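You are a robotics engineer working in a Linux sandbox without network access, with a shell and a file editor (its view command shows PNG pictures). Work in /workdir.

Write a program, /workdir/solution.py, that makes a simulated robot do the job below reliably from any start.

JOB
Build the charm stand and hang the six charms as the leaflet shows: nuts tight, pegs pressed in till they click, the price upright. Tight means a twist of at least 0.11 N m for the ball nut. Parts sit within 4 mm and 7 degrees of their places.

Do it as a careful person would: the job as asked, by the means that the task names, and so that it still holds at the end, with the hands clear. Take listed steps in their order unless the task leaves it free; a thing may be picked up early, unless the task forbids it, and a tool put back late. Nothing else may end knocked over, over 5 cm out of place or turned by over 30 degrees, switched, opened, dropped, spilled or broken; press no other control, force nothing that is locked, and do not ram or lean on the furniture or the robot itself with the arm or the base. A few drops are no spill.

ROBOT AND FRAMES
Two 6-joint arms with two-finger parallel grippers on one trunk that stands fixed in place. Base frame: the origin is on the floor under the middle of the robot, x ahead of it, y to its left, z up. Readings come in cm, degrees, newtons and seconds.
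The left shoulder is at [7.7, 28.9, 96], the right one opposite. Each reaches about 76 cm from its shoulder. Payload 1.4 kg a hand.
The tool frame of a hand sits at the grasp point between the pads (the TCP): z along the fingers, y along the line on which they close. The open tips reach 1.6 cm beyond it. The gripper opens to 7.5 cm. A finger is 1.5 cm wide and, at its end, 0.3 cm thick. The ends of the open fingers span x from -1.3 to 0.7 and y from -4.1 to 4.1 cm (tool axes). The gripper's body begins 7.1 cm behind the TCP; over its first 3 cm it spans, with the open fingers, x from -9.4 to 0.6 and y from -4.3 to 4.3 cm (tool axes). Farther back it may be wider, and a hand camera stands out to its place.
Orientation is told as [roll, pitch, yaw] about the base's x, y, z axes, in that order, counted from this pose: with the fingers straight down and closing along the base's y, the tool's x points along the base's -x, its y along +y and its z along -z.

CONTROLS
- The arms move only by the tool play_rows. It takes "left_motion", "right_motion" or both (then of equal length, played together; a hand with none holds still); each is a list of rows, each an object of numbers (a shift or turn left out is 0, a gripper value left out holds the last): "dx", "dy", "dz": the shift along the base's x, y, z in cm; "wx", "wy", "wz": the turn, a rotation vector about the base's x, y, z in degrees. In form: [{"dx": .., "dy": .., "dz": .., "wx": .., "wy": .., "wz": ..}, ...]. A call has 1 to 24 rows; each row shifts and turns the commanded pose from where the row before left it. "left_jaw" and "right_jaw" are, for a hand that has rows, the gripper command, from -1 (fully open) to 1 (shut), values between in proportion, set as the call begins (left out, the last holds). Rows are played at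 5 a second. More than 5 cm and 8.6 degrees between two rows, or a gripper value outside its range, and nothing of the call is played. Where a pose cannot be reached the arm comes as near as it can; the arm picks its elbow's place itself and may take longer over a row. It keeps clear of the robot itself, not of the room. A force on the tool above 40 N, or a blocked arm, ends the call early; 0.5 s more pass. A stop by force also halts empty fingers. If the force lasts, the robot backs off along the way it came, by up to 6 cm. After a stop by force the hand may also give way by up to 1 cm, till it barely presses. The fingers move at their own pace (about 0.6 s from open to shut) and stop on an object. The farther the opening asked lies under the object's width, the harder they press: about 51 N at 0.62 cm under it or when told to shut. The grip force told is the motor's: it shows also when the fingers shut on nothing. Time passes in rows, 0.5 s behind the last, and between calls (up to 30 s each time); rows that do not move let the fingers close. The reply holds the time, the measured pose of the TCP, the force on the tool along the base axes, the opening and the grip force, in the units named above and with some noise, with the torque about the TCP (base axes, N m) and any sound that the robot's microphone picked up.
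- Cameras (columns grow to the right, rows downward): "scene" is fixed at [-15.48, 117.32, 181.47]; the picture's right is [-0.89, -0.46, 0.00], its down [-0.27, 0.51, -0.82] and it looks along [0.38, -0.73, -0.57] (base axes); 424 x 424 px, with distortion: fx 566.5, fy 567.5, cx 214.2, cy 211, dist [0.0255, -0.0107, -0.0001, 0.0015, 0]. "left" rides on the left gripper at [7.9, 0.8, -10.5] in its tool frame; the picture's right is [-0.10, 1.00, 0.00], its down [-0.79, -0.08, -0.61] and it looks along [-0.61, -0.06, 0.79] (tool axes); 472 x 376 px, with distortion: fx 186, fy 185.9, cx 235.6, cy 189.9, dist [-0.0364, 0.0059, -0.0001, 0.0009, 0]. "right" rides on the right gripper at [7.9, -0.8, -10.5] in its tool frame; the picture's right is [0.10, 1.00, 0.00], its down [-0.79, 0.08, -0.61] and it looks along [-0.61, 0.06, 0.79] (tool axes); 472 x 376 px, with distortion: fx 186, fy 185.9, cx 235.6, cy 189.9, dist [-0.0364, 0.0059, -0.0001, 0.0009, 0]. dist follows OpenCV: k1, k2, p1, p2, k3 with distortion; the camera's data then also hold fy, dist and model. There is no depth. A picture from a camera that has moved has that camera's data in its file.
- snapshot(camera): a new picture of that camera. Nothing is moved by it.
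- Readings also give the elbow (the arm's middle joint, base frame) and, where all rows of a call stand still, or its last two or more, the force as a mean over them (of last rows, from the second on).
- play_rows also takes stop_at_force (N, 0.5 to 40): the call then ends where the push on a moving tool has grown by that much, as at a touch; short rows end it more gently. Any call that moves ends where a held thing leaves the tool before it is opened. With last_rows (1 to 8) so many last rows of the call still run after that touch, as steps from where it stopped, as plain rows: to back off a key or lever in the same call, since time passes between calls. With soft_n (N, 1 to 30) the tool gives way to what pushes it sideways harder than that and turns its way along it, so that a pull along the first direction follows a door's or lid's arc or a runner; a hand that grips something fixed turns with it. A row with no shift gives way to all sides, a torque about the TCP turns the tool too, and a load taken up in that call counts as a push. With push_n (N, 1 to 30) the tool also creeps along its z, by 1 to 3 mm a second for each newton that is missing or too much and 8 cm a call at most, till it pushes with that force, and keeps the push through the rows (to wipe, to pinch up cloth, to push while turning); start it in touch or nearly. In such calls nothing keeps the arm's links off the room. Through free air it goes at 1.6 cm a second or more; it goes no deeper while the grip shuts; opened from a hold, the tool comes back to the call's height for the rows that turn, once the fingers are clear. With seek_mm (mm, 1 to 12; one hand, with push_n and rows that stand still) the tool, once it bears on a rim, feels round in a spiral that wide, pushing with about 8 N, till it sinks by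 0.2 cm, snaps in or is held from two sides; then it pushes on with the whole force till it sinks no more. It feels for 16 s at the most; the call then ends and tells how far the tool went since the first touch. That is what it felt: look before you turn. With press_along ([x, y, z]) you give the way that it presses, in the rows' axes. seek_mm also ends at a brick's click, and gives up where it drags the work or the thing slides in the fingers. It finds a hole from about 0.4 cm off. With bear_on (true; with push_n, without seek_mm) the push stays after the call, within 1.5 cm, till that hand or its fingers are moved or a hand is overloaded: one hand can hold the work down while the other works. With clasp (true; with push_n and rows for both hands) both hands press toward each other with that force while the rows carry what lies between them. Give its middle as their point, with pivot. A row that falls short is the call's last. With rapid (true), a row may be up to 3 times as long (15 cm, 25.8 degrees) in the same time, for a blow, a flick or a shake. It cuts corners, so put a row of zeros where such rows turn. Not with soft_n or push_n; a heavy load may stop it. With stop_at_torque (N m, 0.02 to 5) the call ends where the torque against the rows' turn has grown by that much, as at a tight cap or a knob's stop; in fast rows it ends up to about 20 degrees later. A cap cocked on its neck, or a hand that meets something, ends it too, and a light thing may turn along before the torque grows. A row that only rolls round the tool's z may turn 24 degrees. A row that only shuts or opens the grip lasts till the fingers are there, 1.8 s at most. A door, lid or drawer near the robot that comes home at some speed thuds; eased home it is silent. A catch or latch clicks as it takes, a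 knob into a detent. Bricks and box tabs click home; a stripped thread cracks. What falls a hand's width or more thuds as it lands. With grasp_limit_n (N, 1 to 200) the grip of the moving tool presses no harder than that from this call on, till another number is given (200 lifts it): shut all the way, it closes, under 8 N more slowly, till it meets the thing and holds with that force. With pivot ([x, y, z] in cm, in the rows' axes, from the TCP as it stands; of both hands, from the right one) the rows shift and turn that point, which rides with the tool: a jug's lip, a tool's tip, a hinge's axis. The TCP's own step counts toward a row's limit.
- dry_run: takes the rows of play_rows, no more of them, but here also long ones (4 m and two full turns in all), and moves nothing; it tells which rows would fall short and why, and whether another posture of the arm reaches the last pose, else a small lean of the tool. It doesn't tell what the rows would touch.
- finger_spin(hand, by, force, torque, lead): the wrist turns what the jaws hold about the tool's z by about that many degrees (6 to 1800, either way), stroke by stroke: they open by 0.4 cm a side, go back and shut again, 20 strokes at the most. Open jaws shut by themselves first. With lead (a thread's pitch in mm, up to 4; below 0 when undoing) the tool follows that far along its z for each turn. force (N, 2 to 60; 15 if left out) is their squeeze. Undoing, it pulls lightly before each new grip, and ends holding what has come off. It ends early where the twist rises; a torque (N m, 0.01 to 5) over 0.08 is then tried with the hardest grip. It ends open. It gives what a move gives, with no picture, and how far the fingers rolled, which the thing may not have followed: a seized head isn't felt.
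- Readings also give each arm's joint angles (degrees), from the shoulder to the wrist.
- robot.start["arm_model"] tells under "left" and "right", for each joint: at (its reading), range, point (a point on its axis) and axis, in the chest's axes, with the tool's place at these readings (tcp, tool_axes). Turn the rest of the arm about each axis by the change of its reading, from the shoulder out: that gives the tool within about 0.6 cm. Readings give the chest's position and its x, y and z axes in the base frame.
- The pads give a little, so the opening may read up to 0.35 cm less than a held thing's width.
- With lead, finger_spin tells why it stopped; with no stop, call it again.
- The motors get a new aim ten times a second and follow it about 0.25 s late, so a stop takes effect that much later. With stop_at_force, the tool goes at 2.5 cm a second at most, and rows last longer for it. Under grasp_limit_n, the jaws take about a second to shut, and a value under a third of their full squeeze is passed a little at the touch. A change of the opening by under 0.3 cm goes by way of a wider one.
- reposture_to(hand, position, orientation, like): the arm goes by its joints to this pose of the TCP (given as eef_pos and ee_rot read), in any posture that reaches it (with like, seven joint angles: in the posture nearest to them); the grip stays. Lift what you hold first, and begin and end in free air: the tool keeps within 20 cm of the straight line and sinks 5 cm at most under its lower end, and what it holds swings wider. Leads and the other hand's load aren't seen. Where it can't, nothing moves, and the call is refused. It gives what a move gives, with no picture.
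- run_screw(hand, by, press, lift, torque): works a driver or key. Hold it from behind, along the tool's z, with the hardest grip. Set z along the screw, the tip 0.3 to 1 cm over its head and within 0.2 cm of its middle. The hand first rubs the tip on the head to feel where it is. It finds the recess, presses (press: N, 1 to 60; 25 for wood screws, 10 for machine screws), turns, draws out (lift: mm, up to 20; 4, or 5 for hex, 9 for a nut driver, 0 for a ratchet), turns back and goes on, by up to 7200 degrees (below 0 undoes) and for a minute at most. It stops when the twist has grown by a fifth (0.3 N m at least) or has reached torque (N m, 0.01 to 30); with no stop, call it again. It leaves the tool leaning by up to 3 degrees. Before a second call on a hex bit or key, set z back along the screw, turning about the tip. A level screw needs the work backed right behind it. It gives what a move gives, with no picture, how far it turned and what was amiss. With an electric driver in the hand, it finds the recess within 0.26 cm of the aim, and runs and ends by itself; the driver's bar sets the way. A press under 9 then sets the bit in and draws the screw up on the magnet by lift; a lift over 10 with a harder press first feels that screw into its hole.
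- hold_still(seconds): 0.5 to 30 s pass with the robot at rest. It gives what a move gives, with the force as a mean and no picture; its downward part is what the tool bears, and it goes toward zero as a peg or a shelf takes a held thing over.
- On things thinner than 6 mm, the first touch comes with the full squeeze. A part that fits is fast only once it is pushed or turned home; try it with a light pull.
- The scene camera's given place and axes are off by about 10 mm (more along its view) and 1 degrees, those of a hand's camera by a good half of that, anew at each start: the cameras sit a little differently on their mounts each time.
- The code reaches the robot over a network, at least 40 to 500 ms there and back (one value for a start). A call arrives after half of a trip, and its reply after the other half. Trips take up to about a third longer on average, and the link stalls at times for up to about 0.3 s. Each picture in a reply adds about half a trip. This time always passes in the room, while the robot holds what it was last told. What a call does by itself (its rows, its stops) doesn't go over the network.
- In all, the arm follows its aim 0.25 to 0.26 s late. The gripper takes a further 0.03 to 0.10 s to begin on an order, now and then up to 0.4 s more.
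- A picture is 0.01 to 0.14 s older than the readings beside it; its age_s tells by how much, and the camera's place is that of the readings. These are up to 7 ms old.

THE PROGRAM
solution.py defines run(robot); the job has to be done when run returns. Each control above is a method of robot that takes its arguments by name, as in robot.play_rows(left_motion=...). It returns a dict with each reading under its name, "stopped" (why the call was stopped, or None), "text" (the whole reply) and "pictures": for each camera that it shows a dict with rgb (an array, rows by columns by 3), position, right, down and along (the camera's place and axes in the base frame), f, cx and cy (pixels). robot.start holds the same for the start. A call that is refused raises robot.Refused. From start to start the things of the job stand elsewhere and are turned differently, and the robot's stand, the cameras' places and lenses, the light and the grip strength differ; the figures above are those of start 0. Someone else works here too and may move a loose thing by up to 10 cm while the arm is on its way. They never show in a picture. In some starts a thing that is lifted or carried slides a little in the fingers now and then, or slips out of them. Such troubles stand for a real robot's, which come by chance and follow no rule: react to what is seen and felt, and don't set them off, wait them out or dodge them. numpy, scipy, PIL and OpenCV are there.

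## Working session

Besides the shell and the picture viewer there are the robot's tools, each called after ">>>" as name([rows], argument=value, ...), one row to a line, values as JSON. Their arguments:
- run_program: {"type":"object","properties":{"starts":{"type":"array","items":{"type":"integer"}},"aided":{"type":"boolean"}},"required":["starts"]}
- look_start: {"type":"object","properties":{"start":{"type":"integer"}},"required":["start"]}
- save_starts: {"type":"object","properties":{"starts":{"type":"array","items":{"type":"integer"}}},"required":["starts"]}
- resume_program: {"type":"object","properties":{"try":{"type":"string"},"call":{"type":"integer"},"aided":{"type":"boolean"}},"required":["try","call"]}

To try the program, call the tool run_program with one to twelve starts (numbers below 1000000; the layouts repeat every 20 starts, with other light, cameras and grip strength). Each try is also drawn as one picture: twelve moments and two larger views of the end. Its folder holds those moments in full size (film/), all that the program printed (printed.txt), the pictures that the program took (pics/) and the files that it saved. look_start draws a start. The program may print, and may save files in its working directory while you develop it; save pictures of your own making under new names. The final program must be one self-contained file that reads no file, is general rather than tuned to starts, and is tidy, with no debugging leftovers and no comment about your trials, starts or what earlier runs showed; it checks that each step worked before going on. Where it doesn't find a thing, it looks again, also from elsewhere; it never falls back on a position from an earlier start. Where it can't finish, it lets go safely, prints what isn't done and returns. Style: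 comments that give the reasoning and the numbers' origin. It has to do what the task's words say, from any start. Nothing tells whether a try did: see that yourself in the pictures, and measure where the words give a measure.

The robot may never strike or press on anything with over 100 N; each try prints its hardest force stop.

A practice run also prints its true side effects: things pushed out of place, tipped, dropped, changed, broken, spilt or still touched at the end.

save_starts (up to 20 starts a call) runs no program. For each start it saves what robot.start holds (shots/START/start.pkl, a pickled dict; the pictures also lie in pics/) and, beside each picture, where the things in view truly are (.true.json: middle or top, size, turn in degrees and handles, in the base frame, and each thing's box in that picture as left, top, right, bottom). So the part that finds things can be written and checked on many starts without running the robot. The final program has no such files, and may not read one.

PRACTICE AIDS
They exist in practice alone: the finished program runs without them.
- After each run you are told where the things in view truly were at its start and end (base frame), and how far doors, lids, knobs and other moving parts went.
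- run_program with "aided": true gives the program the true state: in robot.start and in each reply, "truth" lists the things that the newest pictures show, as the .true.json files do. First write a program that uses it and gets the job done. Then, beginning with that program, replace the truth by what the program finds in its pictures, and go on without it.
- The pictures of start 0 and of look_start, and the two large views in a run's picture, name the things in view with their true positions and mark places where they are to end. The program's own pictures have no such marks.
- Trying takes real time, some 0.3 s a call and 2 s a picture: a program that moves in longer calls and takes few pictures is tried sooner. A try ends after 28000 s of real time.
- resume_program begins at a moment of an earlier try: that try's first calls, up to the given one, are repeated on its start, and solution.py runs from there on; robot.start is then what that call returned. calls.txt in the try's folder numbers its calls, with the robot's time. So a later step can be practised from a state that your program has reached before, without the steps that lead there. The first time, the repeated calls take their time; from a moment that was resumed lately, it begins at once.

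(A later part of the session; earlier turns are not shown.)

```bash
cd /workdir; cat src/40_vision.py src/45_finding.py
```

```text
# ---------------------------------------------------------------- pictures


def sample(image, uv):
    count = uv.size // 2
    grid = np.zeros((count // 512 + 1, 512, 2), np.float32)  # remap takes no long rows
    grid.reshape(-1, 2)[:count] = uv.reshape(-1, 2)
    values = cv2.remap(image, grid, None, cv2.INTER_LINEAR, borderMode=cv2.BORDER_REPLICATE)
    return values.reshape(-1, *image.shape[2:])[:count].reshape(uv.shape[:-1] + image.shape[2:])


def likeness(tint, colour):
    """From 0 to 1: how well tints (two log ratios and lightness) fit rows of the palette."""
    u, v, along, across, darkest, lightest = np.moveaxis(colour, -1, 0)
    size = np.hypot(u, v)
    a = ((tint[..., 0] * u + tint[..., 1] * v) / size - size) / along
    b = (tint[..., 0] * v - tint[..., 1] * u) / (size * across)
    c = np.maximum(np.maximum(darkest - tint[..., 2], tint[..., 2] - lightest), 0) / 0.12
    a *= a
    return np.exp(-0.5 * (a * a + b * b + c * c))


class Picture:
    """A hand camera's picture with its lens."""

    def __init__(self, data, hand):
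        self.hand = hand
        self.rgb = np.asarray(data["rgb"], np.float32) / 255
        self.size = np.array(self.rgb.shape[1::-1])
        self.f = np.array([data["f"], data.get("fy", data["f"])])
        self.centre = np.array([data["cx"], data["cy"]])
        self.dist = np.array(data.get("dist", np.zeros(5)), float)
        log = np.log(cv2.GaussianBlur(self.rgb, (0, 0), 0.8) + 0.02)
        self.tint = np.dstack([log[..., 0] - log[..., 1], log[..., 1] - log[..., 2], log[..., 1]])
        self.maps = {}

    def project(self, Q):
        depth = np.maximum(Q[..., 2], 0.1)
        x, y = Q[..., 0] / depth, Q[..., 1] / depth
        r = np.minimum(x * x + y * y, 4)
        k1, k2, p1, p2 = self.dist[:4]
        k = 1 + r * (k1 + k2 * r)
        uv = np.stack([x * k + 2 * p1 * x * y + p2 * (r + 2 * x * x), y * k + p1 * (r + 2 * y * y) + 2 * p2 * x * y], -1)
        return uv * self.f + self.centre

    def within(self, Q, uv, margin=4):
        return (Q[..., 2] > 2) & (uv > margin).all(-1) & (uv < self.size - 1 - margin).all(-1)

    def map(self, material):
        if material not in self.maps:
            self.maps[material] = likeness(self.tint, PALETTE[material]).astype(np.float32)
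        return self.maps[material]

    def lookup(self, Q, material):
        """The likeness to a material at points in the camera's frame; 0 outside the picture."""
        uv = self.project(Q)
        return sample(self.map(material), uv) * self.within(Q, uv, 0)

    def rate(self, probes, poses):
        """For each pose in the camera's frame: the material inside an outline, less that outside it."""
        points = np.einsum("kij,nj->kni", poses[:, :3, :3], probes[:, :6].reshape(-1, 3)) + poses[:, None, :3, 3]
        points = points.reshape(len(poses), -1, 2, 3).astype(np.float32)
        total = np.zeros(len(poses))
        for material in np.unique(probes[:, 6]).astype(int):
            found = self.lookup(points[:, probes[:, 6] == material], material)
            total += (found[..., 0] * (1 - found[..., 1])).sum(1)
        return total / len(probes)

    def steps(self, marks, uv, normal, reach):
        """Looks across each edge, reach pixels either way, for the step of colour that it should make.

        Returns each pixel's exact offset and score, and whether the edge can be seen where it should be."""
        t = np.arange(-reach - 2, reach + 3.0)
        path = uv[:, None] + t[:, None] * normal[:, None]
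        side = 0.8 * normal[:, None, ::-1] * [1, -1]
        rgb = (sample(self.rgb, path) + sample(self.rgb, path + side) + sample(self.rgb, path - side)) / 3
        tint = sample(self.tint, path)
        material, kind = marks[:, 10].astype(int), marks[:, 11, None]
        like = likeness(tint, PALETTE[material][:, None])
        inside, outside = like[:, :-4], like[:, 4:]
        step = rgb[:, 2:] - rgb[:, :-2]
        size = np.linalg.norm(step, axis=2)
        before, at, after = size[:, :-2], size[:, 1:-1], size[:, 2:]
        peak = (at > before) & (at >= after)
        offset = t[2:-2] + np.where(peak, (before - after) / np.minimum(2 * (before - 2 * at + after), -1e-6), 0)
        pale = (material >= M["white"])[:, None]  # as pale as the room, so anything may lie beyond
        fitting = np.select([kind == HOLE, kind == CREASE, pale],
                            [(0.2 + 0.8 * outside) * (step[:, 1:-1].sum(2) > 0), 0.5 * inside * outside, 0.1 + 0.9 * inside],
                            (0.05 + 0.95 * inside) * (1 - 0.9 * outside))
        middle = [reach, reach + 4]
        dark = likeness(tint[:, middle], PALETTE[M["black"]]).min(1) > 0.5
        blends = (like[:, middle].min(1) > 0.4) & (kind[:, 0] == OUTLINE) & (~pale[:, 0] | (at[:, reach] < 0.03))
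        return offset, peak * fitting * at ** 2 / (at ** 2 + 0.05 ** 2), ~dark & ~blends

    def match(self, marks, uv, normal, spread):
        """Each edge's likeliest offset within about spread pixels, its weight, and whether it can be seen."""
        offset, score, visible = self.steps(marks, uv, normal, int(2.5 * spread.max()) + 1)
        score = score * np.exp(-0.5 * (offset / spread[:, None]) ** 2)
        best = np.arange(len(score)), score.argmax(1)
        return offset[best], score[best] ** 2 / (score.sum(1) + 0.05), visible


# ---------------------------------------------------------------- the estimate
# The readings are off by degrees, but mostly through a constant offset in each joint. One
# Kalman filter holds those offsets, the cameras' seats and the pose of each thing, and is
# corrected by the things' edges in every picture. So a held part and its hole are always
# placed by the same measure.

SLACK = np.array([0.1, 0.1, 0.1, 0.2, 0.2, 0.2])  # what constant offsets leave unexplained at the tool
ON_TABLE = np.array([1.0, 1.0, 0, 0, 0, 2.5])            # the ways in which a thing slides, per cm
IN_FINGERS = np.array([0.15, 0.02, 0.15, 0.4, 2.0, 0.4])  # and how a part settles in a grip, in the tool's axes
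JOINT_OFFSETS = np.array([1.0, 2.0, 2.0, 3.5, 2.5, 4.0])


def twist(d):
    return pose(d[:3], rot(d[3:]))


def twists(d):
    poses = np.tile(np.eye(4), (len(d), 1, 1))
    poses[:, :3, :3] = Rotation.from_rotvec(d[:, 3:], degrees=True).as_matrix()
    poses[:, :3, 3] = d[:, :3]
    return poses


def carry(T):
    """Turns a small shift and turn of a frame into those of the frame in which T is its pose."""
    R, (x, y, z) = T[:3, :3], np.radians(T[:3, 3])
    A = np.zeros((6, 6))
    A[:3, :3] = A[3:, 3:] = R
    A[:3, 3:] = np.array([[0, -z, y], [z, 0, -x], [-y, x, 0]]) @ R
    return A


class Frame:
    """A thing, hand or camera, with its pose in its parent's frame."""

    def __init__(self, name, shape=None, parent=None, local=None):
        self.name, self.shape, self.parent = name, shape, parent
        self.local = np.eye(4) if local is None else local
        self.rows = None       # its six places in the filter
        self.seen = 0          # edge points that the last picture could show
        self.agreement = 0.0   # the share of them that were where they should be

    @property
    def pose(self):
        return self.local if self.parent is None else self.parent.pose @ self.local

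    def under(self, other):
        return self is other or (self.parent is not None and self.parent.under(other))

    def response(self, n):
        """How it moves, in its own axes, with each of the filter's n numbers."""
        J = np.zeros((6, n)) if self.parent is None else carry(inv(self.local)) @ self.parent.response(n)
        if self.rows is not None:
            J[:, self.rows] += np.eye(6)
        return J

    def nudge(self, d):
        self.local = self.local @ twist(d)


class Joints(Frame):
    """The end of an arm: its joint readings plus their offsets."""

    def __init__(self, hand):
        super().__init__(hand + " joints")
        self.hand, self.q, self.offset = hand, np.zeros(6), np.zeros(6)

    def read(self, q):
        self.q = q
        self.local = chain(self.hand, q + self.offset)[0]

    def response(self, n):
        J = np.zeros((6, n))
        J[:, self.rows] = np.kron(np.eye(2), self.local[:3, :3].T) @ jacobian(self.hand, self.q + self.offset)
        return J

    def nudge(self, d):
        self.offset = self.offset + d
        self.read(self.q)


class Scene:
    """All that is known about where things are."""

    def __init__(self, mounts):
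        self.shapes = kit_shapes()
        self.frames, self.things, self.lost = [], {}, {}
        self.cov = np.zeros((0, 0))
        self.white = {}
        self.random = np.random.default_rng(0)
        self.joints, self.tools, self.eyes, self.fingers = {}, {}, {}, {}
        palm = palm_shape()
        for hand in HANDS:
            self.joints[hand] = self.track(Joints(hand), JOINT_OFFSETS)
            self.tools[hand] = self.track(Frame(hand, palm, self.joints[hand]), SLACK)
            self.eyes[hand] = self.track(Frame(hand + " camera", None, self.tools[hand], mounts[hand]),
                                         [0.5, 0.5, 0.8, 0.6, 0.6, 0.6])
            self.fingers[hand] = [Frame(hand + " finger", finger_shape(s), self.tools[hand]) for s in (1, -1)]

    def __getitem__(self, name):
        return self.things[name]

    def track(self, frame, spread):
        frame.rows = slice(len(self.cov), len(self.cov) + 6)
        self.cov = np.pad(self.cov, (0, 6))
        self.frames.append(frame)
        self.doubt(frame, spread)
        return frame

    def doubt(self, frame, spread):
        self.cov[frame.rows, frame.rows] += np.diag(np.square(spread))

    def put(self, name, parent, local, spread):
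        """Enters a thing, or gives it a new parent and pose."""
        if name not in self.things:
            shape = self.shapes.get(name) or self.shapes[name.split()[0]]
            self.things[name] = self.lost.pop(name, None) or self.track(Frame(name, shape), np.zeros(6))
        thing = self.things[name]
        thing.parent, thing.local = parent, local.copy()
        self.cov[thing.rows] = self.cov[:, thing.rows] = 0
        self.doubt(thing, spread)
        return thing

    def forget(self, name):
        for thing in self.family(self[name]):
            self.lost[thing.name] = self.things.pop(thing.name)

    def read(self, hand, q, width):
        """Takes new readings. The unexplained part of the error fades as the arm moves on."""
        joints, tool_frame = self.joints[hand], self.tools[hand]
        moved = norm(q - joints.q)
        keep = math.exp(-moved / 60 - 0.05 * min(moved, 1))
        joints.read(q)
        tool_frame.local = between(np.eye(4), tool_frame.local, keep)
        self.cov[tool_frame.rows] *= keep
        self.cov[:, tool_frame.rows] *= keep
        self.doubt(tool_frame, SLACK * math.sqrt(1 - keep ** 2))
        self.doubt(joints, np.full(6, 0.004 * math.sqrt(moved)))
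        for s, finger in zip((1, -1), self.fingers[hand]):
            finger.local = pose(s * width / 2 * Y)

    def relative(self, frame, other):
        """How frame moves against other, in other's axes, with each of the filter's numbers."""
        n = len(self.cov)
        return carry(inv(other.pose) @ frame.pose) @ frame.response(n) - other.response(n)

    def uncertainty(self, frame, other, point=(0, 0, 0)):
        """Standard deviations, along frame's axes, of its point against other."""
        J = carry(pose(-np.asarray(point, float))) @ self.relative(other, frame)
        return np.sqrt(np.diag(J @ self.cov @ J.T))

    def bodies(self):
        return [*self.things.values(), *self.tools.values(), *self.fingers["left"], *self.fingers["right"]]

    def balance(self, pic):
        """Takes out the camera's colour cast, which the table in its first picture gives."""
        if pic.hand not in self.white:
            grid = np.stack(np.meshgrid(np.arange(30.0, 70), np.arange(-35.0, 35), [TABLE]), -1).reshape(-1, 3)
            Q = apply(inv(self.eyes[pic.hand].pose), grid)
            uv = pic.project(Q)
            tints = sample(pic.tint, uv[pic.within(Q, uv)][None])[0]
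            self.white[pic.hand] = np.median(tints[tints[:, 2] > np.percentile(tints[:, 2], 55)], axis=0)
        pic.tint -= self.white[pic.hand]

    def marks(self, pic, things):
        """Points about 3 pixels apart on the visible edges: rows as from Shape.edges, and whose they are."""
        camera = self.eyes[pic.hand].pose
        to_camera = inv(camera)
        rows, points = [np.zeros((0, 13))], [np.zeros((0, 3))]
        for i, thing in enumerate(things):
            T = to_camera @ thing.pose
            E = thing.shape.edges(inv(T)[:3, 3])
            Q = apply(T, E[:, :3])
            uv = pic.project(Q)
            length = np.linalg.norm(pic.project(Q + 0.01 * E[:, 3:6] @ T[:3, :3].T) - uv, axis=1) * 100 * E[:, 9]
            keep = pic.within(Q, uv) & (np.diff(np.floor(np.cumsum(np.minimum(length, 3)) / 3), prepend=0) > 0)
            rows.append(np.column_stack([E[keep], np.full(keep.sum(), i)]))
            points.append(Q[keep])
        rows, points = np.vstack(rows), np.vstack(points)
        rays, free = unit(points), np.ones(len(rows), bool)
        for body in self.bodies():
            T = to_camera @ body.pose
            back = inv(T)
            own = np.array([thing is body for thing in things])[rows[:, 12].astype(int)]
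            gripper = body.name not in self.things
            for planes, middle, radius, opaque in body.shape.solids:
                middle = apply(T, middle)
                near = free & (np.linalg.norm(np.cross(rays, middle), axis=1) < radius + 0.3) & ~(own & gripper)
                if opaque and near.any():
                    # The gripper is taken a little larger, so that its edges aren't mistaken for a part's.
                    free[near] = ~blocked(back[:3, 3], apply(back, points[near]), planes, 0.15 if gripper else -0.02)
        return rows[free]

    def linearise(self, pic, things, marks):
        """Where the marks fall in the picture, their normals, their depth and their response.

        That is given both to a move in the camera's axes and to each of the filter's numbers."""
        eye = self.eyes[pic.hand]
        to_camera = inv(eye.pose)
        owner = marks[:, 12].astype(int)
        T = np.array([to_camera @ thing.pose for thing in things])[owner]
        Q, tangent, out = np.einsum("nij,nkj->kni", T[:, :3, :3], marks[:, :9].reshape(-1, 3, 3))
        Q = Q + T[:, :3, 3]
        uv = pic.project(Q)
        lens = np.stack([(pic.project(Q + 0.01 * axis) - uv) * 100 for axis in np.eye(3)], -1)
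        normal = unit(np.einsum("nij,nj->ni", lens, tangent)[:, ::-1] * [1, -1])
        G = np.einsum("ni,nij->nj", normal, lens)
        sign = np.where((G * out).sum(1) < 0, -1, 1)[:, None]
        G = sign * np.hstack([G, np.radians(np.cross(Q, G))])
        J = np.zeros((len(marks), len(self.cov)))
        for i in np.unique(owner):
            J[owner == i] = G[owner == i] @ self.relative(things[i], eye)
        return uv, normal * sign, Q[:, 2], G, J

    def correct(self, J, offset, weight, moved):
        """One step of the iterated filter; moved is how far the earlier steps went."""
        used = np.nonzero(J.any(0))[0]
        J, cov = J[:, used], self.cov[:, used]
        information = J.T @ (J * weight[:, None])
        gain = np.linalg.solve(np.eye(len(used)) + cov[used] @ information, cov.T).T
        total = gain @ (J.T @ (weight * offset) + information @ moved[used])
        for frame in self.frames:
            frame.nudge((total - moved)[frame.rows])
        gained = gain @ information @ cov.T
        return total, (gained + gained.T) / 2

    def anneal(self, score, G, cov):
        """The offsets, by a move with that covariance, which put most marks on steps; and their log odds."""
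        count, reach = len(G), score.shape[1] // 2
        A = G @ np.linalg.cholesky(cov + 1e-9 * np.eye(6))
        moves = self.random.normal(size=(700, 6)) * np.linspace(0, 1.6, 700)[:, None]
        for blur in (4.0, 2.6, 1.7, 1.1, 1.0):
            table = np.minimum(cv2.filter2D(score, -1, np.exp(-0.5 * (np.arange(-9.0, 10) / blur) ** 2)[None]), 1)
            columns = np.clip(np.rint(moves @ A.T).astype(int) + reach, 0, 2 * reach)
            odds = table[np.arange(count), columns].sum(1) * 0.6 / (1 + count / 120) - 0.5 * (moves ** 2).sum(1)
            best = moves[np.argsort(-odds)[:15]]
            # Steps that move the marks by about the blur, and so go far along what few marks fix.
            stride = np.linalg.cholesky(np.linalg.inv(np.eye(6) + A.T @ A * 6 / (count * blur ** 2)))
            moves = np.vstack([best, np.repeat(best, 20, 0) + self.random.normal(size=(300, 6)) @ stride.T])
        return A @ best[0], odds.max()

    def surprise(self, thing):
        """The covariance of what may happen to a thing unannounced: a push, or a slide in the fingers."""
        if thing.parent in self.tools.values():
            A = carry(inv(thing.local)) * IN_FINGERS * 5
        else:
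            A = np.diag(ON_TABLE * 0.7 * (thing.parent is None))
        return A @ A.T

    def catch(self, pic, things, marks):
        """Brings the estimate near enough for a narrow search, the best seen things first.

        Each move is tried on a whole thing's edges, so that no edge is taken for its neighbour."""
        eye, owner = self.eyes[pic.hand], marks[:, 12].astype(int)
        families = [np.array([other.under(thing) for other in things])[owner] for thing in things]
        moved, told = np.zeros(len(self.cov)), np.zeros_like(self.cov)
        for thing, family in sorted(zip(things, families), key=lambda pair: -pair[1].sum()):
            own = marks[family][::max(1, math.ceil(family.sum() / 160))]
            if len(own) < 8 or thing.rows is None:
                continue
            uv, normal, _, G, J = self.linearise(pic, things, own)
            R, extra = self.relative(thing, eye), self.surprise(thing)
            covs = [R @ self.cov @ R.T, R @ self.cov @ R.T + R[:, thing.rows] @ extra @ R[:, thing.rows].T]
            reach = 2.2 * math.sqrt(((G @ covs[1]) * G).sum(1).max())
            if reach < 3:
                continue
            score = pic.steps(own, uv, normal, int(min(reach + 4, 45)))[1]
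            offset, odds = self.anneal(score, G, covs[0])
            if extra.any():
                other, other_odds = self.anneal(score, G, covs[1])
                if other_odds > odds + 4:
                    log("   surprise", thing.name, odds, other_odds, np.abs(other).max())  #D
                    self.cov[thing.rows, thing.rows] += extra
                    offset = other
            hits = pic.match(own, uv + offset[:, None] * normal, normal, np.full(len(own), 1.5))[1]
            step, gained = self.correct(J, offset, hits * (hits.mean() > 0.15) * 8 / (8 + len(own)), 0 * moved)
            moved, told = moved + step, told + gained
            self.cov -= gained
        self.cov += told
        return moved

    def fit(self, pic, things):
        """Draws the estimate onto the picture, first by a wide search and then by a narrow one."""
        for thing in things:
            thing.seen, thing.agreement = 0, 0.0
        moved = self.catch(pic, things, self.marks(pic, things)) if things else None
        marks = self.marks(pic, things) if things else []
        if len(marks) < 8:
            return
        owner = marks[:, 12].astype(int)
        # The errors along one thing's edges go together, so many points count for less each.
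        crowd = 1 + np.bincount(owner)[owner] / 30
        for spread in (2.2, 1.6, 1.2, 1.0):
            uv, normal, depth, _, J = self.linearise(pic, things, marks)
            offset, weight, visible = pic.match(marks, uv, normal, np.full(len(marks), spread))
            variance = (0.3 ** 2 + (0.02 * pic.f[0] / depth) ** 2 + 0.1 * (spread - 1) ** 2) * crowd
            moved, gained = self.correct(J, offset, weight / variance, moved)
        self.cov -= gained
        telling = visible & (marks[:, 11] == OUTLINE)
        for i, thing in enumerate(things):
            own = telling & (owner == i)
            thing.seen = int(own.sum())
            thing.agreement = float((weight[own] > 0.2).mean()) if thing.seen else 0.0

    def probes(self, pic, things, frame, margin, most=70, eye=None):
        """Pairs of points just inside and outside the coloured outlines, in frame's axes.

        With eye, a point in those axes, they are all taken, not only those that pic should show."""
        if eye is None:
            marks = self.marks(pic, things)
        rows = []
        for i, thing in enumerate(things):
            T = inv(frame.pose) @ thing.pose
            E = marks[marks[:, 12] == i] if eye is None else thing.shape.edges(apply(inv(T), eye))
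            E = E[(E[:, 11] == OUTLINE) & (E[:, 10] < M["white"])]
            P, out = apply(T, E[:, :3]), E[:, 6:9] @ T[:3, :3].T
            rows.append(np.column_stack([P - min(margin, 0.45) * out, P + margin * out, E[:, 10], E[:, 9]]))
        rows = np.vstack(rows)
        if len(rows) > most:
            share = np.cumsum(np.ones(len(rows)) if eye is None else rows[:, 7])
            rows = rows[np.searchsorted(share, (np.arange(most) + 0.5) * share[-1] / most)]
        return rows

    def climb(self, pic, probes, start, spread, rounds=4, tries=200):
        """A random search for the best pose near start, in ever smaller steps."""
        for i in range(rounds):
            steps = self.random.normal(size=(tries, 6)) * spread * 0.55 ** i
            steps[0] = 0
            poses = start @ twists(steps)
            rating = pic.rate(probes, poses)
            start = poses[rating.argmax()]
        return start, rating.max()

    def aim(self, pic, things):
        """Turns a camera whose direction is still vague until the known things fall into place."""
        eye = self.eyes[pic.hand]
        probes = self.probes(pic, things, eye, 0.8, 120)
        if len(probes) > 20:
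            turn = self.climb(pic, probes, np.eye(4), [0, 0, 0, 4, 4, 3], 4, 700)[0]
            marks = self.marks(pic, things)
            uv, normal, _, _, J = self.linearise(pic, things, marks)
            points = np.array([apply(turn @ inv(eye.pose) @ things[int(m[12])].pose, m[:3]) for m in marks])
            offset = ((pic.project(points) - uv) * normal).sum(1)
            self.cov -= self.correct(J, offset, np.full(len(marks), 0.3 / len(marks)), np.zeros(len(self.cov)))[1]

    def seat(self, pic):
        """Finds how the camera sits on its hand from where the open fingers show."""
        eye, fingers = self.eyes[pic.hand], self.fingers[pic.hand]
        probes = self.probes(pic, fingers, eye, 0.25, 80)
        eye.local = eye.local @ inv(self.climb(pic, probes, np.eye(4), [0.6, 0.6, 0.9, 0, 0, 0], 5, 400)[0])
        self.fit(pic, fingers)
        return min(finger.agreement for finger in fingers) > 0.6

    def root(self, thing):
        return thing if thing.parent is None else self.root(thing.parent)

    def family(self, thing):
        return [other for other in self.things.values() if other.under(thing)]

    def search(self, pic, things, places, headings):
        """The best pose on the table for things[0] and what it carries, and its rating."""
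        camera = self.eyes[pic.hand].pose
        to_camera = inv(camera)
        found = []
        for angle in headings:
            eye = rot([0, 0, -angle]) @ (camera[:3, 3] - places.mean(0))
            probes = self.probes(pic, things, things[0], 1.0, 40, eye)
            poses = np.tile(flat(0, 0, angle), (len(places), 1, 1))
            poses[:, :3, 3] = places
            rating = pic.rate(probes, to_camera @ poses)
            found += [(rating[i], poses[i]) for i in np.argsort(-rating)[:2]]
        best = None, 0.0
        for _, T in sorted(found, key=lambda f: -f[0])[:6]:
            probes = self.probes(pic, things, things[0], 0.5, 90, apply(inv(T), camera[:3, 3]))
            T, rating = self.climb(pic, probes, to_camera @ T, [0.7, 0.7, 0, 0, 0, 3 * (len(headings) > 1)], 3, 80)
            best = max(best, (camera @ T, rating), key=lambda f: f[1])
        return best


# ---------------------------------------------------------------- finding things

LOOSE = ("plinth", "kit rack", "peg rack", "rail", "charm rack", "nut 0", "nut 1")
IN_RACK = np.array([0.03, 0.03, 0.02, 0.4, 0.4, 0.7])


def table_grid(step, x=(14, 80), y=(-72, 48)):
    return np.stack(np.meshgrid(np.arange(*x, step), np.arange(*y, step), [TABLE]), -1).reshape(-1, 3)


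class Kit(Scene):
    """The scene, with ways to find the kit in it and to keep up with it."""

    def __init__(self, mounts):
        super().__init__(mounts)
        self.slot_colours = np.zeros((6, 6))

    def clearance(self, points, but=(), things=None):
        """About how far points are from the nearest known thing."""
        least = np.full(len(points), np.inf)
        for thing in things or self.things.values():
            if not any(thing.under(other) for other in but):
                local = apply(inv(thing.pose), points)
                for planes, *_ in thing.shape.solids:
                    least = np.minimum(least, (local @ planes[:, :3].T + planes[:, 3]).max(1))
        return least

    def colour_at(self, pic, points, material):
        return pic.lookup(apply(inv(self.eyes[pic.hand].pose), points)[None], material)[0]

    def charm_colours(self, pic, rack):
        """How much of each charm's colour shows over each slot of the rack at that pose."""
        spots = np.array([[(x - 0.2, y + dy, z) for dy in (-0.8, -0.4, 0, 0.4, 0.8) for z in (2.2, 2.6, 3.0)]
                          for x, y in CHARM_SLOTS]).reshape(-1, 3)
        return np.array([self.colour_at(pic, apply(rack, spots), M[name]).reshape(6, -1).mean(1) for name in CHARMS])

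    def sort_charms(self, pic):
        rack = self["charm rack"]
        self.slot_colours += self.charm_colours(pic, rack.pose)
        for name, slot in zip(CHARMS, linear_sum_assignment(-self.slot_colours)[1]):
            place = pose([*CHARM_SLOTS[slot], RING_HEIGHT[name]])
            if name not in self.things or gap(self[name].local, place)[0] > 2:
                self.put(name, rack, place, IN_RACK * [4, 3, 2, 3, 5, 3])

    def darkness(self, pic, thing, T):
        """How much darker the thing's openings are than the wood round them, were it at T."""
        S = thing.shape.sharp[thing.shape.sharp[:, 14] > 0]
        Q = apply(inv(self.eyes[pic.hand].pose) @ T, np.stack([S[:, :3] - 0.3 * S[:, 9:12], S[:, :3] + 0.5 * S[:, 9:12]]))
        uv = pic.project(Q)
        light = sample(pic.tint, uv)[..., 2]
        return float((np.clip(light[1] - light[0], -0.4, 0.4) * pic.within(Q, uv).all(0) * S[:, 12]).sum())

    def discover(self, pic, name):
        """Looks all over the table for a thing that isn't known yet."""
        nut = name.startswith("nut")
        thing = Frame(name, self.shapes["nut" if nut else name])
        held = [Frame(part, self.shapes[part.split()[0]], thing, pose(p)) for part, p in RACKS.get(name, {}).items()]
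        places = table_grid(0.6 if nut else 1.0)
        material = int(thing.shape.sharp[0, 13])
        coloured = np.max([self.colour_at(pic, places + [dx, 0, 1.5], material) for dx in (0, 3 * (name in RACKS))], 0)
        places = places[coloured > 0.25]
        places = places[self.clearance(places + Z) > 1.0]
        if not len(places):
            return False
        # The kit faces the robot, more or less; only the plinth is alike enough to lie either way round.
        T, rating = self.search(pic, [thing] + held, places, [0] if nut else np.arange(-75, 76, 6))
        log("   search", name, round(rating, 2), T is not None and T[:2, 3])  #D
        if rating < (0.6 if nut else 0.4):
            return False
        if name == "kit rack":
            board = apply(T, [(7.5, y, z) for y in np.arange(-5, 6) for z in (3.2, 6.2)])
            if self.colour_at(pic, board, M["teal"]).mean() < 0.4:
                return False
        if name == "charm rack" and (self.charm_colours(pic, T).max(1) > 0.1).sum() < 3:
            return False
        thing = self.put(name, None, flat(*T[:2, 3], heading(T)), ON_TABLE * [3, 3, 0, 0, 0, 0 if nut else 2])
        for part in held:
            self.put(part.name, thing, part.local, IN_RACK * ([6, 1, 1, 0, 1, 1] if name == "peg rack" else 1))
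        return True
```

```bash
cd /workdir; cat src/50_arms.py src/55_routes.py
```

```text
# ---------------------------------------------------------------- moving the arms
# The joints are springs with friction. So all rows are worked out as joint angles: each
# joint is told to go past its aim by as much as it will trail, and a force is asked for by
# winding up each joint by its share.

STIFFNESS = np.array([80.0, 80, 80, 10, 10, 10])  # N m per radian, from the sag under known loads
JERK = np.array([0.07, 0.15, 0.22, 0.3, 0.25, 0.18])  # the scatter of where they stop, as they stick and slip
# A motor runs ahead of its joint by a share of its windup. The first joint, which carries no
# weight, also stays behind within its gears' play. (Measured against the hand cameras' pictures.)
FLEX = np.array([0.03, 0.085, 0.03, 0.035, 0.14, 0.07])
PLAY = np.array([0.18, 0, 0, 0, 0, 0])
OPEN = 7.5


class Failed(Exception):
    """A step can't go on as it was planned."""


class NoWay(Failed):
    """A move wasn't begun."""


def trailing(hand, q):
    """How far the joints stay behind their command; friction grows with the weight that they carry."""
    elbow, wrist, cross = np.linalg.norm((chain(hand, q)[1][2:5] - arm_base(hand))[:, :2], axis=1) - 2
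    return np.array([0.5, 0.38 + 0.012 * elbow + 0.021 * wrist, 1.0, 0.65 + 0.054 * abs(cross - wrist), 0.7, 0.65])


def windup(hand, q, force, at, torque=(0, 0, 0)):
    """The joint angles that make the tool press with a force (N) at a point, and twist (N m)."""
    _, points, axes = chain(hand, q)
    return np.degrees((np.cross(axes, at - points) @ force / 100 + axes @ torque) / STIFFNESS)


def surest_step(J, error):
    """The joints' step that undoes the error best, given that each joint that moves at all adds its scatter."""
    best = np.inf, None
    for moving in itertools.product((0, 1), repeat=6):
        A = J * moving
        step = np.linalg.solve(A.T @ A + 1e-3 * np.eye(6), -A.T @ error)
        best = min(best, (norm(error + A @ step) ** 2 + norm(A * JERK) ** 2, step), key=lambda pair: pair[0])
    return best[1]


def tool_reading(reply, hand):
    R = Rotation.from_euler("xyz", reply[hand + "_ee_rot"], degrees=True).as_matrix()
    return pose(reply[hand + "_eef_pos"], R @ DOWN)


def camera_reading(picture):
    axes = np.column_stack([picture["right"], picture["down"], picture["along"]])
    return pose(picture["position"], Rotation.from_matrix(axes).as_matrix())


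class Arms(Kit):
    """The robot, with the estimate kept up to date by every reply."""

    def __init__(self, robot):
        start = robot.start
        self.mounts = {hand: inv(tool_reading(start, hand)) @ camera_reading(start["pictures"][hand]) for hand in HANDS}
        super().__init__(self.mounts)
        self.robot = robot
        self.motors, self.q, self.width, self.command = {}, {}, {}, {}
        self.opening = dict.fromkeys(HANDS, OPEN)
        self.lag = {hand: np.zeros((2, 6)) for hand in HANDS}  # what trailing() misses, going down and going up
        self.sounds = ""
        self.pictures = {}
        self.take(start)
        for hand in HANDS:
            self.resync(hand)

    def note(self, hand, T):
        self.motors[hand] = posture(hand, T)
        wound = self.command.setdefault(hand, self.motors[hand]) - self.motors[hand]
        gears = self.motors[hand] - FLEX * np.clip(wound, -2.5, 2.5)
        self.q[hand] = np.clip(self.q.get(hand, gears), gears - PLAY, gears + PLAY)
        self.read(hand, self.q[hand], self.width[hand])

    def take(self, reply):
        for hand in HANDS:
            self.width[hand] = reply[hand + "_gripper_width"]
            self.note(hand, tool_reading(reply, hand))
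        self.sounds += "".join(line for line in reply["text"].splitlines() if "click" in line or "thud" in line)

    def resync(self, hand):
        """Rows are steps from a command that isn't told, so this sets it to where the arm is."""
        self.command[hand] = self.motors[hand]
        T = chain(hand, self.motors[hand])[0]
        angles = Rotation.from_matrix(T[:3, :3] @ DOWN).as_euler("xyz", degrees=True)
        try:
            self.take(self.robot.reposture_to(hand=hand, position=T[:3, 3].tolist(), orientation=angles.tolist()))
        except self.robot.Refused:
            pass

    def play(self, commands, still=2, openings=None, insist=False, **options):
        """Plays a list of commanded postures for each hand, one to a row, and then rows that stand still."""
        rows = {hand: [] for hand in commands}
        for hand, path in commands.items():
            for q in path:
                A, B = chain(hand, self.command[hand])[0], chain(hand, q)[0]
                step = np.concatenate([B[:3, 3] - A[:3, 3], rotvec(B[:3, :3] @ A[:3, :3].T)])
                parts = int(max(norm(step[:3]) / 4.9, norm(step[3:]) / 8.5)) + 1  # the most that a row may take
                rows[hand] += [dict(zip(("dx", "dy", "dz", "wx", "wy", "wz"), (step / parts).tolist()))] * parts
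                self.command[hand] = q
        count = max(map(len, rows.values())) + still
        for hand in rows:
            rows[hand] += [{"dx": 0.0}] * (count - len(rows[hand]))
        for hand, opening in (openings or {}).items():
            self.opening[hand] = opening
            options[hand + "_jaw"] = float(np.clip(1 - 2 * opening / OPEN, -1, 1))
        for first in range(0, count, 24):
            reply = self.robot.play_rows(**{hand + "_motion": rows[hand][first:first + 24] for hand in rows}, **options)
            self.take(reply)
            if reply["stopped"]:
                for hand in rows:
                    self.resync(hand)
                # Friction at full stretch, or a push that was asked for, also counts as a block.
                if "blocked" not in reply["stopped"] or not (insist or count < 5):
                    raise Failed(reply["stopped"])

    def jaws(self, hand, opening, **options):
        self.play({hand: []}, 2, {hand: min(opening, OPEN)}, **options)

    def ease(self, *hands):
        """Takes the windup out of the joints, so that nothing jumps when the fingers let go."""
        self.play({hand: [self.q[hand] + self.lag[hand].mean(0)] for hand in hands}, 0)

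    def push(self, forces, rows=4, still=2):
        """Presses with each hand's (force, point), from where the arms stand."""
        commands = {}
        for hand, (force, at) in forces.items():
            q = self.q[hand]
            extra = windup(hand, q + self.joints[hand].offset, force, at)
            extra += np.clip(extra, -1, 1) * trailing(hand, q) + self.lag[hand].mean(0)
            commands[hand] = [self.command[hand] + (q + extra - self.command[hand]) * (i + 1) / rows for i in range(rows)]
        self.play(commands, still, insist=True)

    def aim_at(self, hand, T):
        """The readings at which the tool is truly at T, or at each of many poses."""
        return posture(hand, T @ inv(self.tools[hand].local)) - self.joints[hand].offset

    def bearing(self, hand, q):
        """The windup that carries the hand's load."""
        total = np.zeros(6)
        for thing in self.things.values():
            if thing.under(self.tools[hand]):
                middle = apply(chain(hand, q)[0] @ inv(self.tools[hand].pose) @ thing.pose, thing.shape.solids[0][1])
                total += windup(hand, q, WEIGHT.get(kind_of(thing.name), 0) * Z, middle)
        return total

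    def lead(self, hand, way, pace):
        """Commands that take the arm through the postures of way, at up to pace cm a row."""
        way = np.array([self.q[hand], *way])
        lengths = []
        for a, b in zip(way, way[1:]):
            moves = np.array([jacobian(hand, q) @ (b - a) for q in (a, (a + b) / 2, b)])
            lengths.append(max(np.linalg.norm(moves[:, :3], axis=1).max(), np.linalg.norm(moves[:, 3:], axis=1).max() / 1.6))
        along = np.concatenate([[0], np.cumsum(lengths)])
        # The first and the last row are half as long, or the wrist would swing.
        n = math.ceil(along[-1] / pace) + 1
        stops = np.clip((np.arange(n) + 0.5) / (n - 1 or 0.5), 0, 1) * along[-1]
        path = np.column_stack([np.interp(stops, along, column) for column in way.T])
        commands, turn, side = [], way[0].copy(), np.zeros(6)
        for q in path:
            moving = np.abs(q - turn) > 0.12
            side[moving], turn[moving] = np.sign(q - turn)[moving], q[moving]
            lag = np.select([side < 0, side > 0], self.lag[hand], self.lag[hand].mean(0))
            commands.append(q + side * trailing(hand, q) + lag + self.bearing(hand, q))
        return commands, side

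    def learn(self, hand, aim, side, rate):
        """Takes note of what the joints missed their aim by. Near full stretch that says nothing."""
        if self.q[hand][2] > JOINT_MIN[2] + 15:
            miss = np.clip(aim - self.q[hand], -0.6, 0.6) * np.array([side < 0, side > 0])
            self.lag[hand] = np.clip(self.lag[hand] + rate * miss, -0.45, 0.45)

    def glide(self, ways, pace=3.2, free=True, still=2, **options):
        """Moves each hand along its list of postures. In free air, what it then misses by is learnt."""
        before = dict(self.q)
        leads = {hand: self.lead(hand, way, pace) for hand, way in ways.items()}
        self.play({hand: commands for hand, (commands, _) in leads.items()}, still, **options)
        for hand, (_, side) in leads.items():
            trace(self, hand, ways[hand][-1], len(leads[hand][0]))  #D
            if free and still:
                self.learn(hand, ways[hand][-1], side * (np.abs(self.q[hand] - before[hand]) > 1), 0.12)

    def inch(self, hand, step, brace=0.0):
        """Turns some joints by a little. The others rest midway in their friction, or that share of it to one side."""
        q, side = self.q[hand], np.sign(step)
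        lag = np.select([side < 0, side > 0], self.lag[hand], self.lag[hand].mean(0))
        edge = q + lag + self.bearing(hand, q) + np.where(side, side, brace) * trailing(hand, q)
        self.play({hand: [edge + side * np.maximum(side * (self.command[hand] - edge), 0) + step]}, 1)
        trace(self, hand, q + step, 0)  #D
        if not np.any(brace):
            self.learn(hand, q + step, side, 0.3)

    def straight(self, hand, poses):
        """Postures along the straight lines through the poses."""
        way, A = [], self.tools[hand].pose
        for B in poses:
            distance, angle = gap(A, B)
            n = max(1, math.ceil(distance / 2), math.ceil(angle / 6))
            way += [self.aim_at(hand, between(A, B, (i + 1) / n)) for i in range(n)]
            A = B
        if leeway(np.array(way)).min() < min(leeway(self.q[hand]), 0) - 1:
            raise NoWay("out of reach")
        return way

    def move(self, hand, *poses, pace=1.2, **options):
        self.glide({hand: self.straight(hand, poses)}, pace, **options)

    def picture(self, hand):
        data = self.robot.snapshot(camera=hand)["pictures"][hand]
        # The camera's place is a newer and finer reading than the last reply's.
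        self.note(hand, camera_reading(data) @ inv(self.mounts[hand]))
        pic = self.pictures[hand] = Picture(data, hand)
        self.balance(pic)
        return pic
# ---------------------------------------------------------------- keeping clear


class Obstacles:
    """Bodies, as (shape, pose) pairs, that stand still while others move among them."""

    def __init__(self, bodies):
        self.points = np.vstack([apply(T, shape.skin) for shape, T in bodies])
        planes = [solid[0] @ inv(T) for shape, T in bodies for solid in shape.solids]
        self.firsts = np.cumsum([0] + [len(p) for p in planes[:-1]])
        self.planes = np.vstack(planes)

    def room(self, bodies, enough=1.0):
        """The least distance to other bodies, up to enough."""
        corners = np.vstack([apply(T, shape.corners) for shape, T in bodies])
        outside = self.planes[:, :3] @ corners.T + self.planes[:, 3:]
        least = min(enough, np.maximum.reduceat(outside, self.firsts).min())
        if least <= 0:
            return least
        points = self.points[((self.points > corners.min(0) - least) & (self.points < corners.max(0) + least)).all(1)]
        for shape, T in bodies if len(points) else ():
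            local = apply(inv(T), points)
            for planes, middle, radius, _ in shape.solids:
                near = local[np.einsum("ij,ij->i", local - middle, local - middle) < (radius + least) ** 2]
                if len(near):
                    least = min(least, (planes[:, :3] @ near.T + planes[:, 3:]).max(0).min())
        return least


def bare_box(lo, hi):
    """A solid so large that only its faces matter."""
    return Shape().solid(cuboid(lo, hi), spacing=500)


class Routes(Arms):
    """Moves that keep clear of the things, of the room and of the other arm."""

    def __init__(self, robot):
        super().__init__(robot)
        self.forearm = Shape().solid(cuboid((-3, -3.2, -3.5), (FORE, 3.2, 5)), spacing=2.5)
        self.wrist = Shape().solid(cuboid((-3.3, -3.3, -10), (9, 3.3, 3.3)), spacing=2.0)
        self.fixed = [(bare_box((20, -150, 0), (150, 150, TABLE)), np.eye(4)),
                      (bare_box((-50, -150, 0), (150, -51, 200)), np.eye(4))]

    def gripper(self, hand, T, width):
        fingers = [(finger.shape, T @ pose(s * width / 2 * Y)) for s, finger in zip((1, -1), self.fingers[hand])]
        return [(self.tools[hand].shape, T)] + fingers

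    def arm(self, hand, q, width):
        """The bodies from the forearm to the fingers at the readings q."""
        T, points, axes = chain(hand, q + self.joints[hand].offset)
        along, up = unit(points[3] - points[2]), unit(points[3] - points[4])
        return [(self.forearm, pose(points[2], np.column_stack([along, axes[2], np.cross(along, axes[2])]))),
                (self.wrist, pose(points[3], np.column_stack([np.cross(axes[2], up), axes[2], up]))),
                *self.gripper(hand, T @ self.tools[hand].local, width)]

    def load(self, hand):
        return [thing for thing in self.things.values() if thing.under(self.tools[hand])]

    def obstacles(self, hands, but=()):
        """Everything but these hands, what they carry and the things but."""
        moving = [self.tools[hand] for hand in hands] + list(but)
        bodies = [(thing.shape, thing.pose) for thing in self.things.values() if not any(map(thing.under, moving))]
        for hand in set(HANDS) - set(hands):
            bodies += self.arm(hand, self.q[hand], self.width[hand])
        return Obstacles(self.fixed + bodies)

    def route(self, hand, goal, width):
        """The shortest free way to a posture, over a few places above and behind its two ends."""
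        obstacles = self.obstacles([hand])
        load = [(thing.shape, inv(self.tools[hand].pose) @ thing.pose) for thing in self.load(hand)]

        def room(q, enough):
            bodies = self.arm(hand, q, width)
            return obstacles.room(bodies + [(shape, bodies[2][1] @ T) for shape, T in load], enough)

        def length(a, b):
            """About how far the fastest part of the hand goes."""
            move = jacobian(hand, (a + b) / 2) @ (b - a)
            return norm(move[:3]) + 0.25 * norm(move[3:]) + 0.1 * norm(b - a) + 1e-3

        def free(a, b):
            # The arm strays by up to a cm on the way. Next to the ends, less than that has to do.
            total, done = length(a, b), 0.0
            first, last = room(a, 2.0), room(b, 2.0)
            while done < total:
                spare = room(a + (b - a) * done / total, 6.0) - min(1.7, first - 0.25 + 0.1 * done, last - 0.25 + 0.1 * (total - done))
                if spare < 0:
                    return False
                done += max(spare, 1.0)
            return True

        nodes = [self.q[hand], goal]
        if free(*nodes):
            return [goal]
        for q in nodes[:2] + [(nodes[0] + goal) / 2]:
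            T = self.arm(hand, q, width)[2][1]
            home = unit((arm_base(hand) - T[:3, 3]) * [1, 1, 0])
            for shift in [back + up * Z for back in (0 * Z, -5 * T[:3, 2], 9 * home, 18 * home) for up in (0, 4, 9, 17)][1:]:
                nodes.append(self.aim_at(hand, shifted(T, shift)))
        nodes += list(self.random.uniform([-10, -20, 70, 0, 60, -90], [40, 30, 120, 70, 120, 90], (12, 6)))
        nodes = nodes[:2] + [q for q in nodes[2:] if leeway(q) > 0 and room(q, 2.0) > 0.5]
        costs = np.zeros((len(nodes), len(nodes)))
        for i, j in itertools.combinations(range(len(nodes)), 2):
            costs[i, j] = costs[j, i] = length(nodes[i], nodes[j]) + 3
        checked = set()
        for _ in range(400):
            towards = dijkstra(costs, indices=1, return_predecessors=True)[1]
            if towards[0] < 0:
                break
            way = [0]
            while way[-1] != 1:
                way.append(towards[way[-1]])
            for i, j in zip(way, way[1:]):
                if (i, j) not in checked and not free(nodes[i], nodes[j]):
                    costs[i, j] = costs[j, i] = 0
                    break
                checked.add((i, j))
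            else:
                return [nodes[i] for i in way[1:]]
        raise NoWay("no free way")

    def travel(self, hand, T, opening=None):
        goal = self.aim_at(hand, T)
        if leeway(goal) < 0:
            raise NoWay("out of reach")
        way = self.route(hand, goal, max(self.width[hand], opening or 0))
        self.glide({hand: way}, openings={hand: opening} if opening else None)
```

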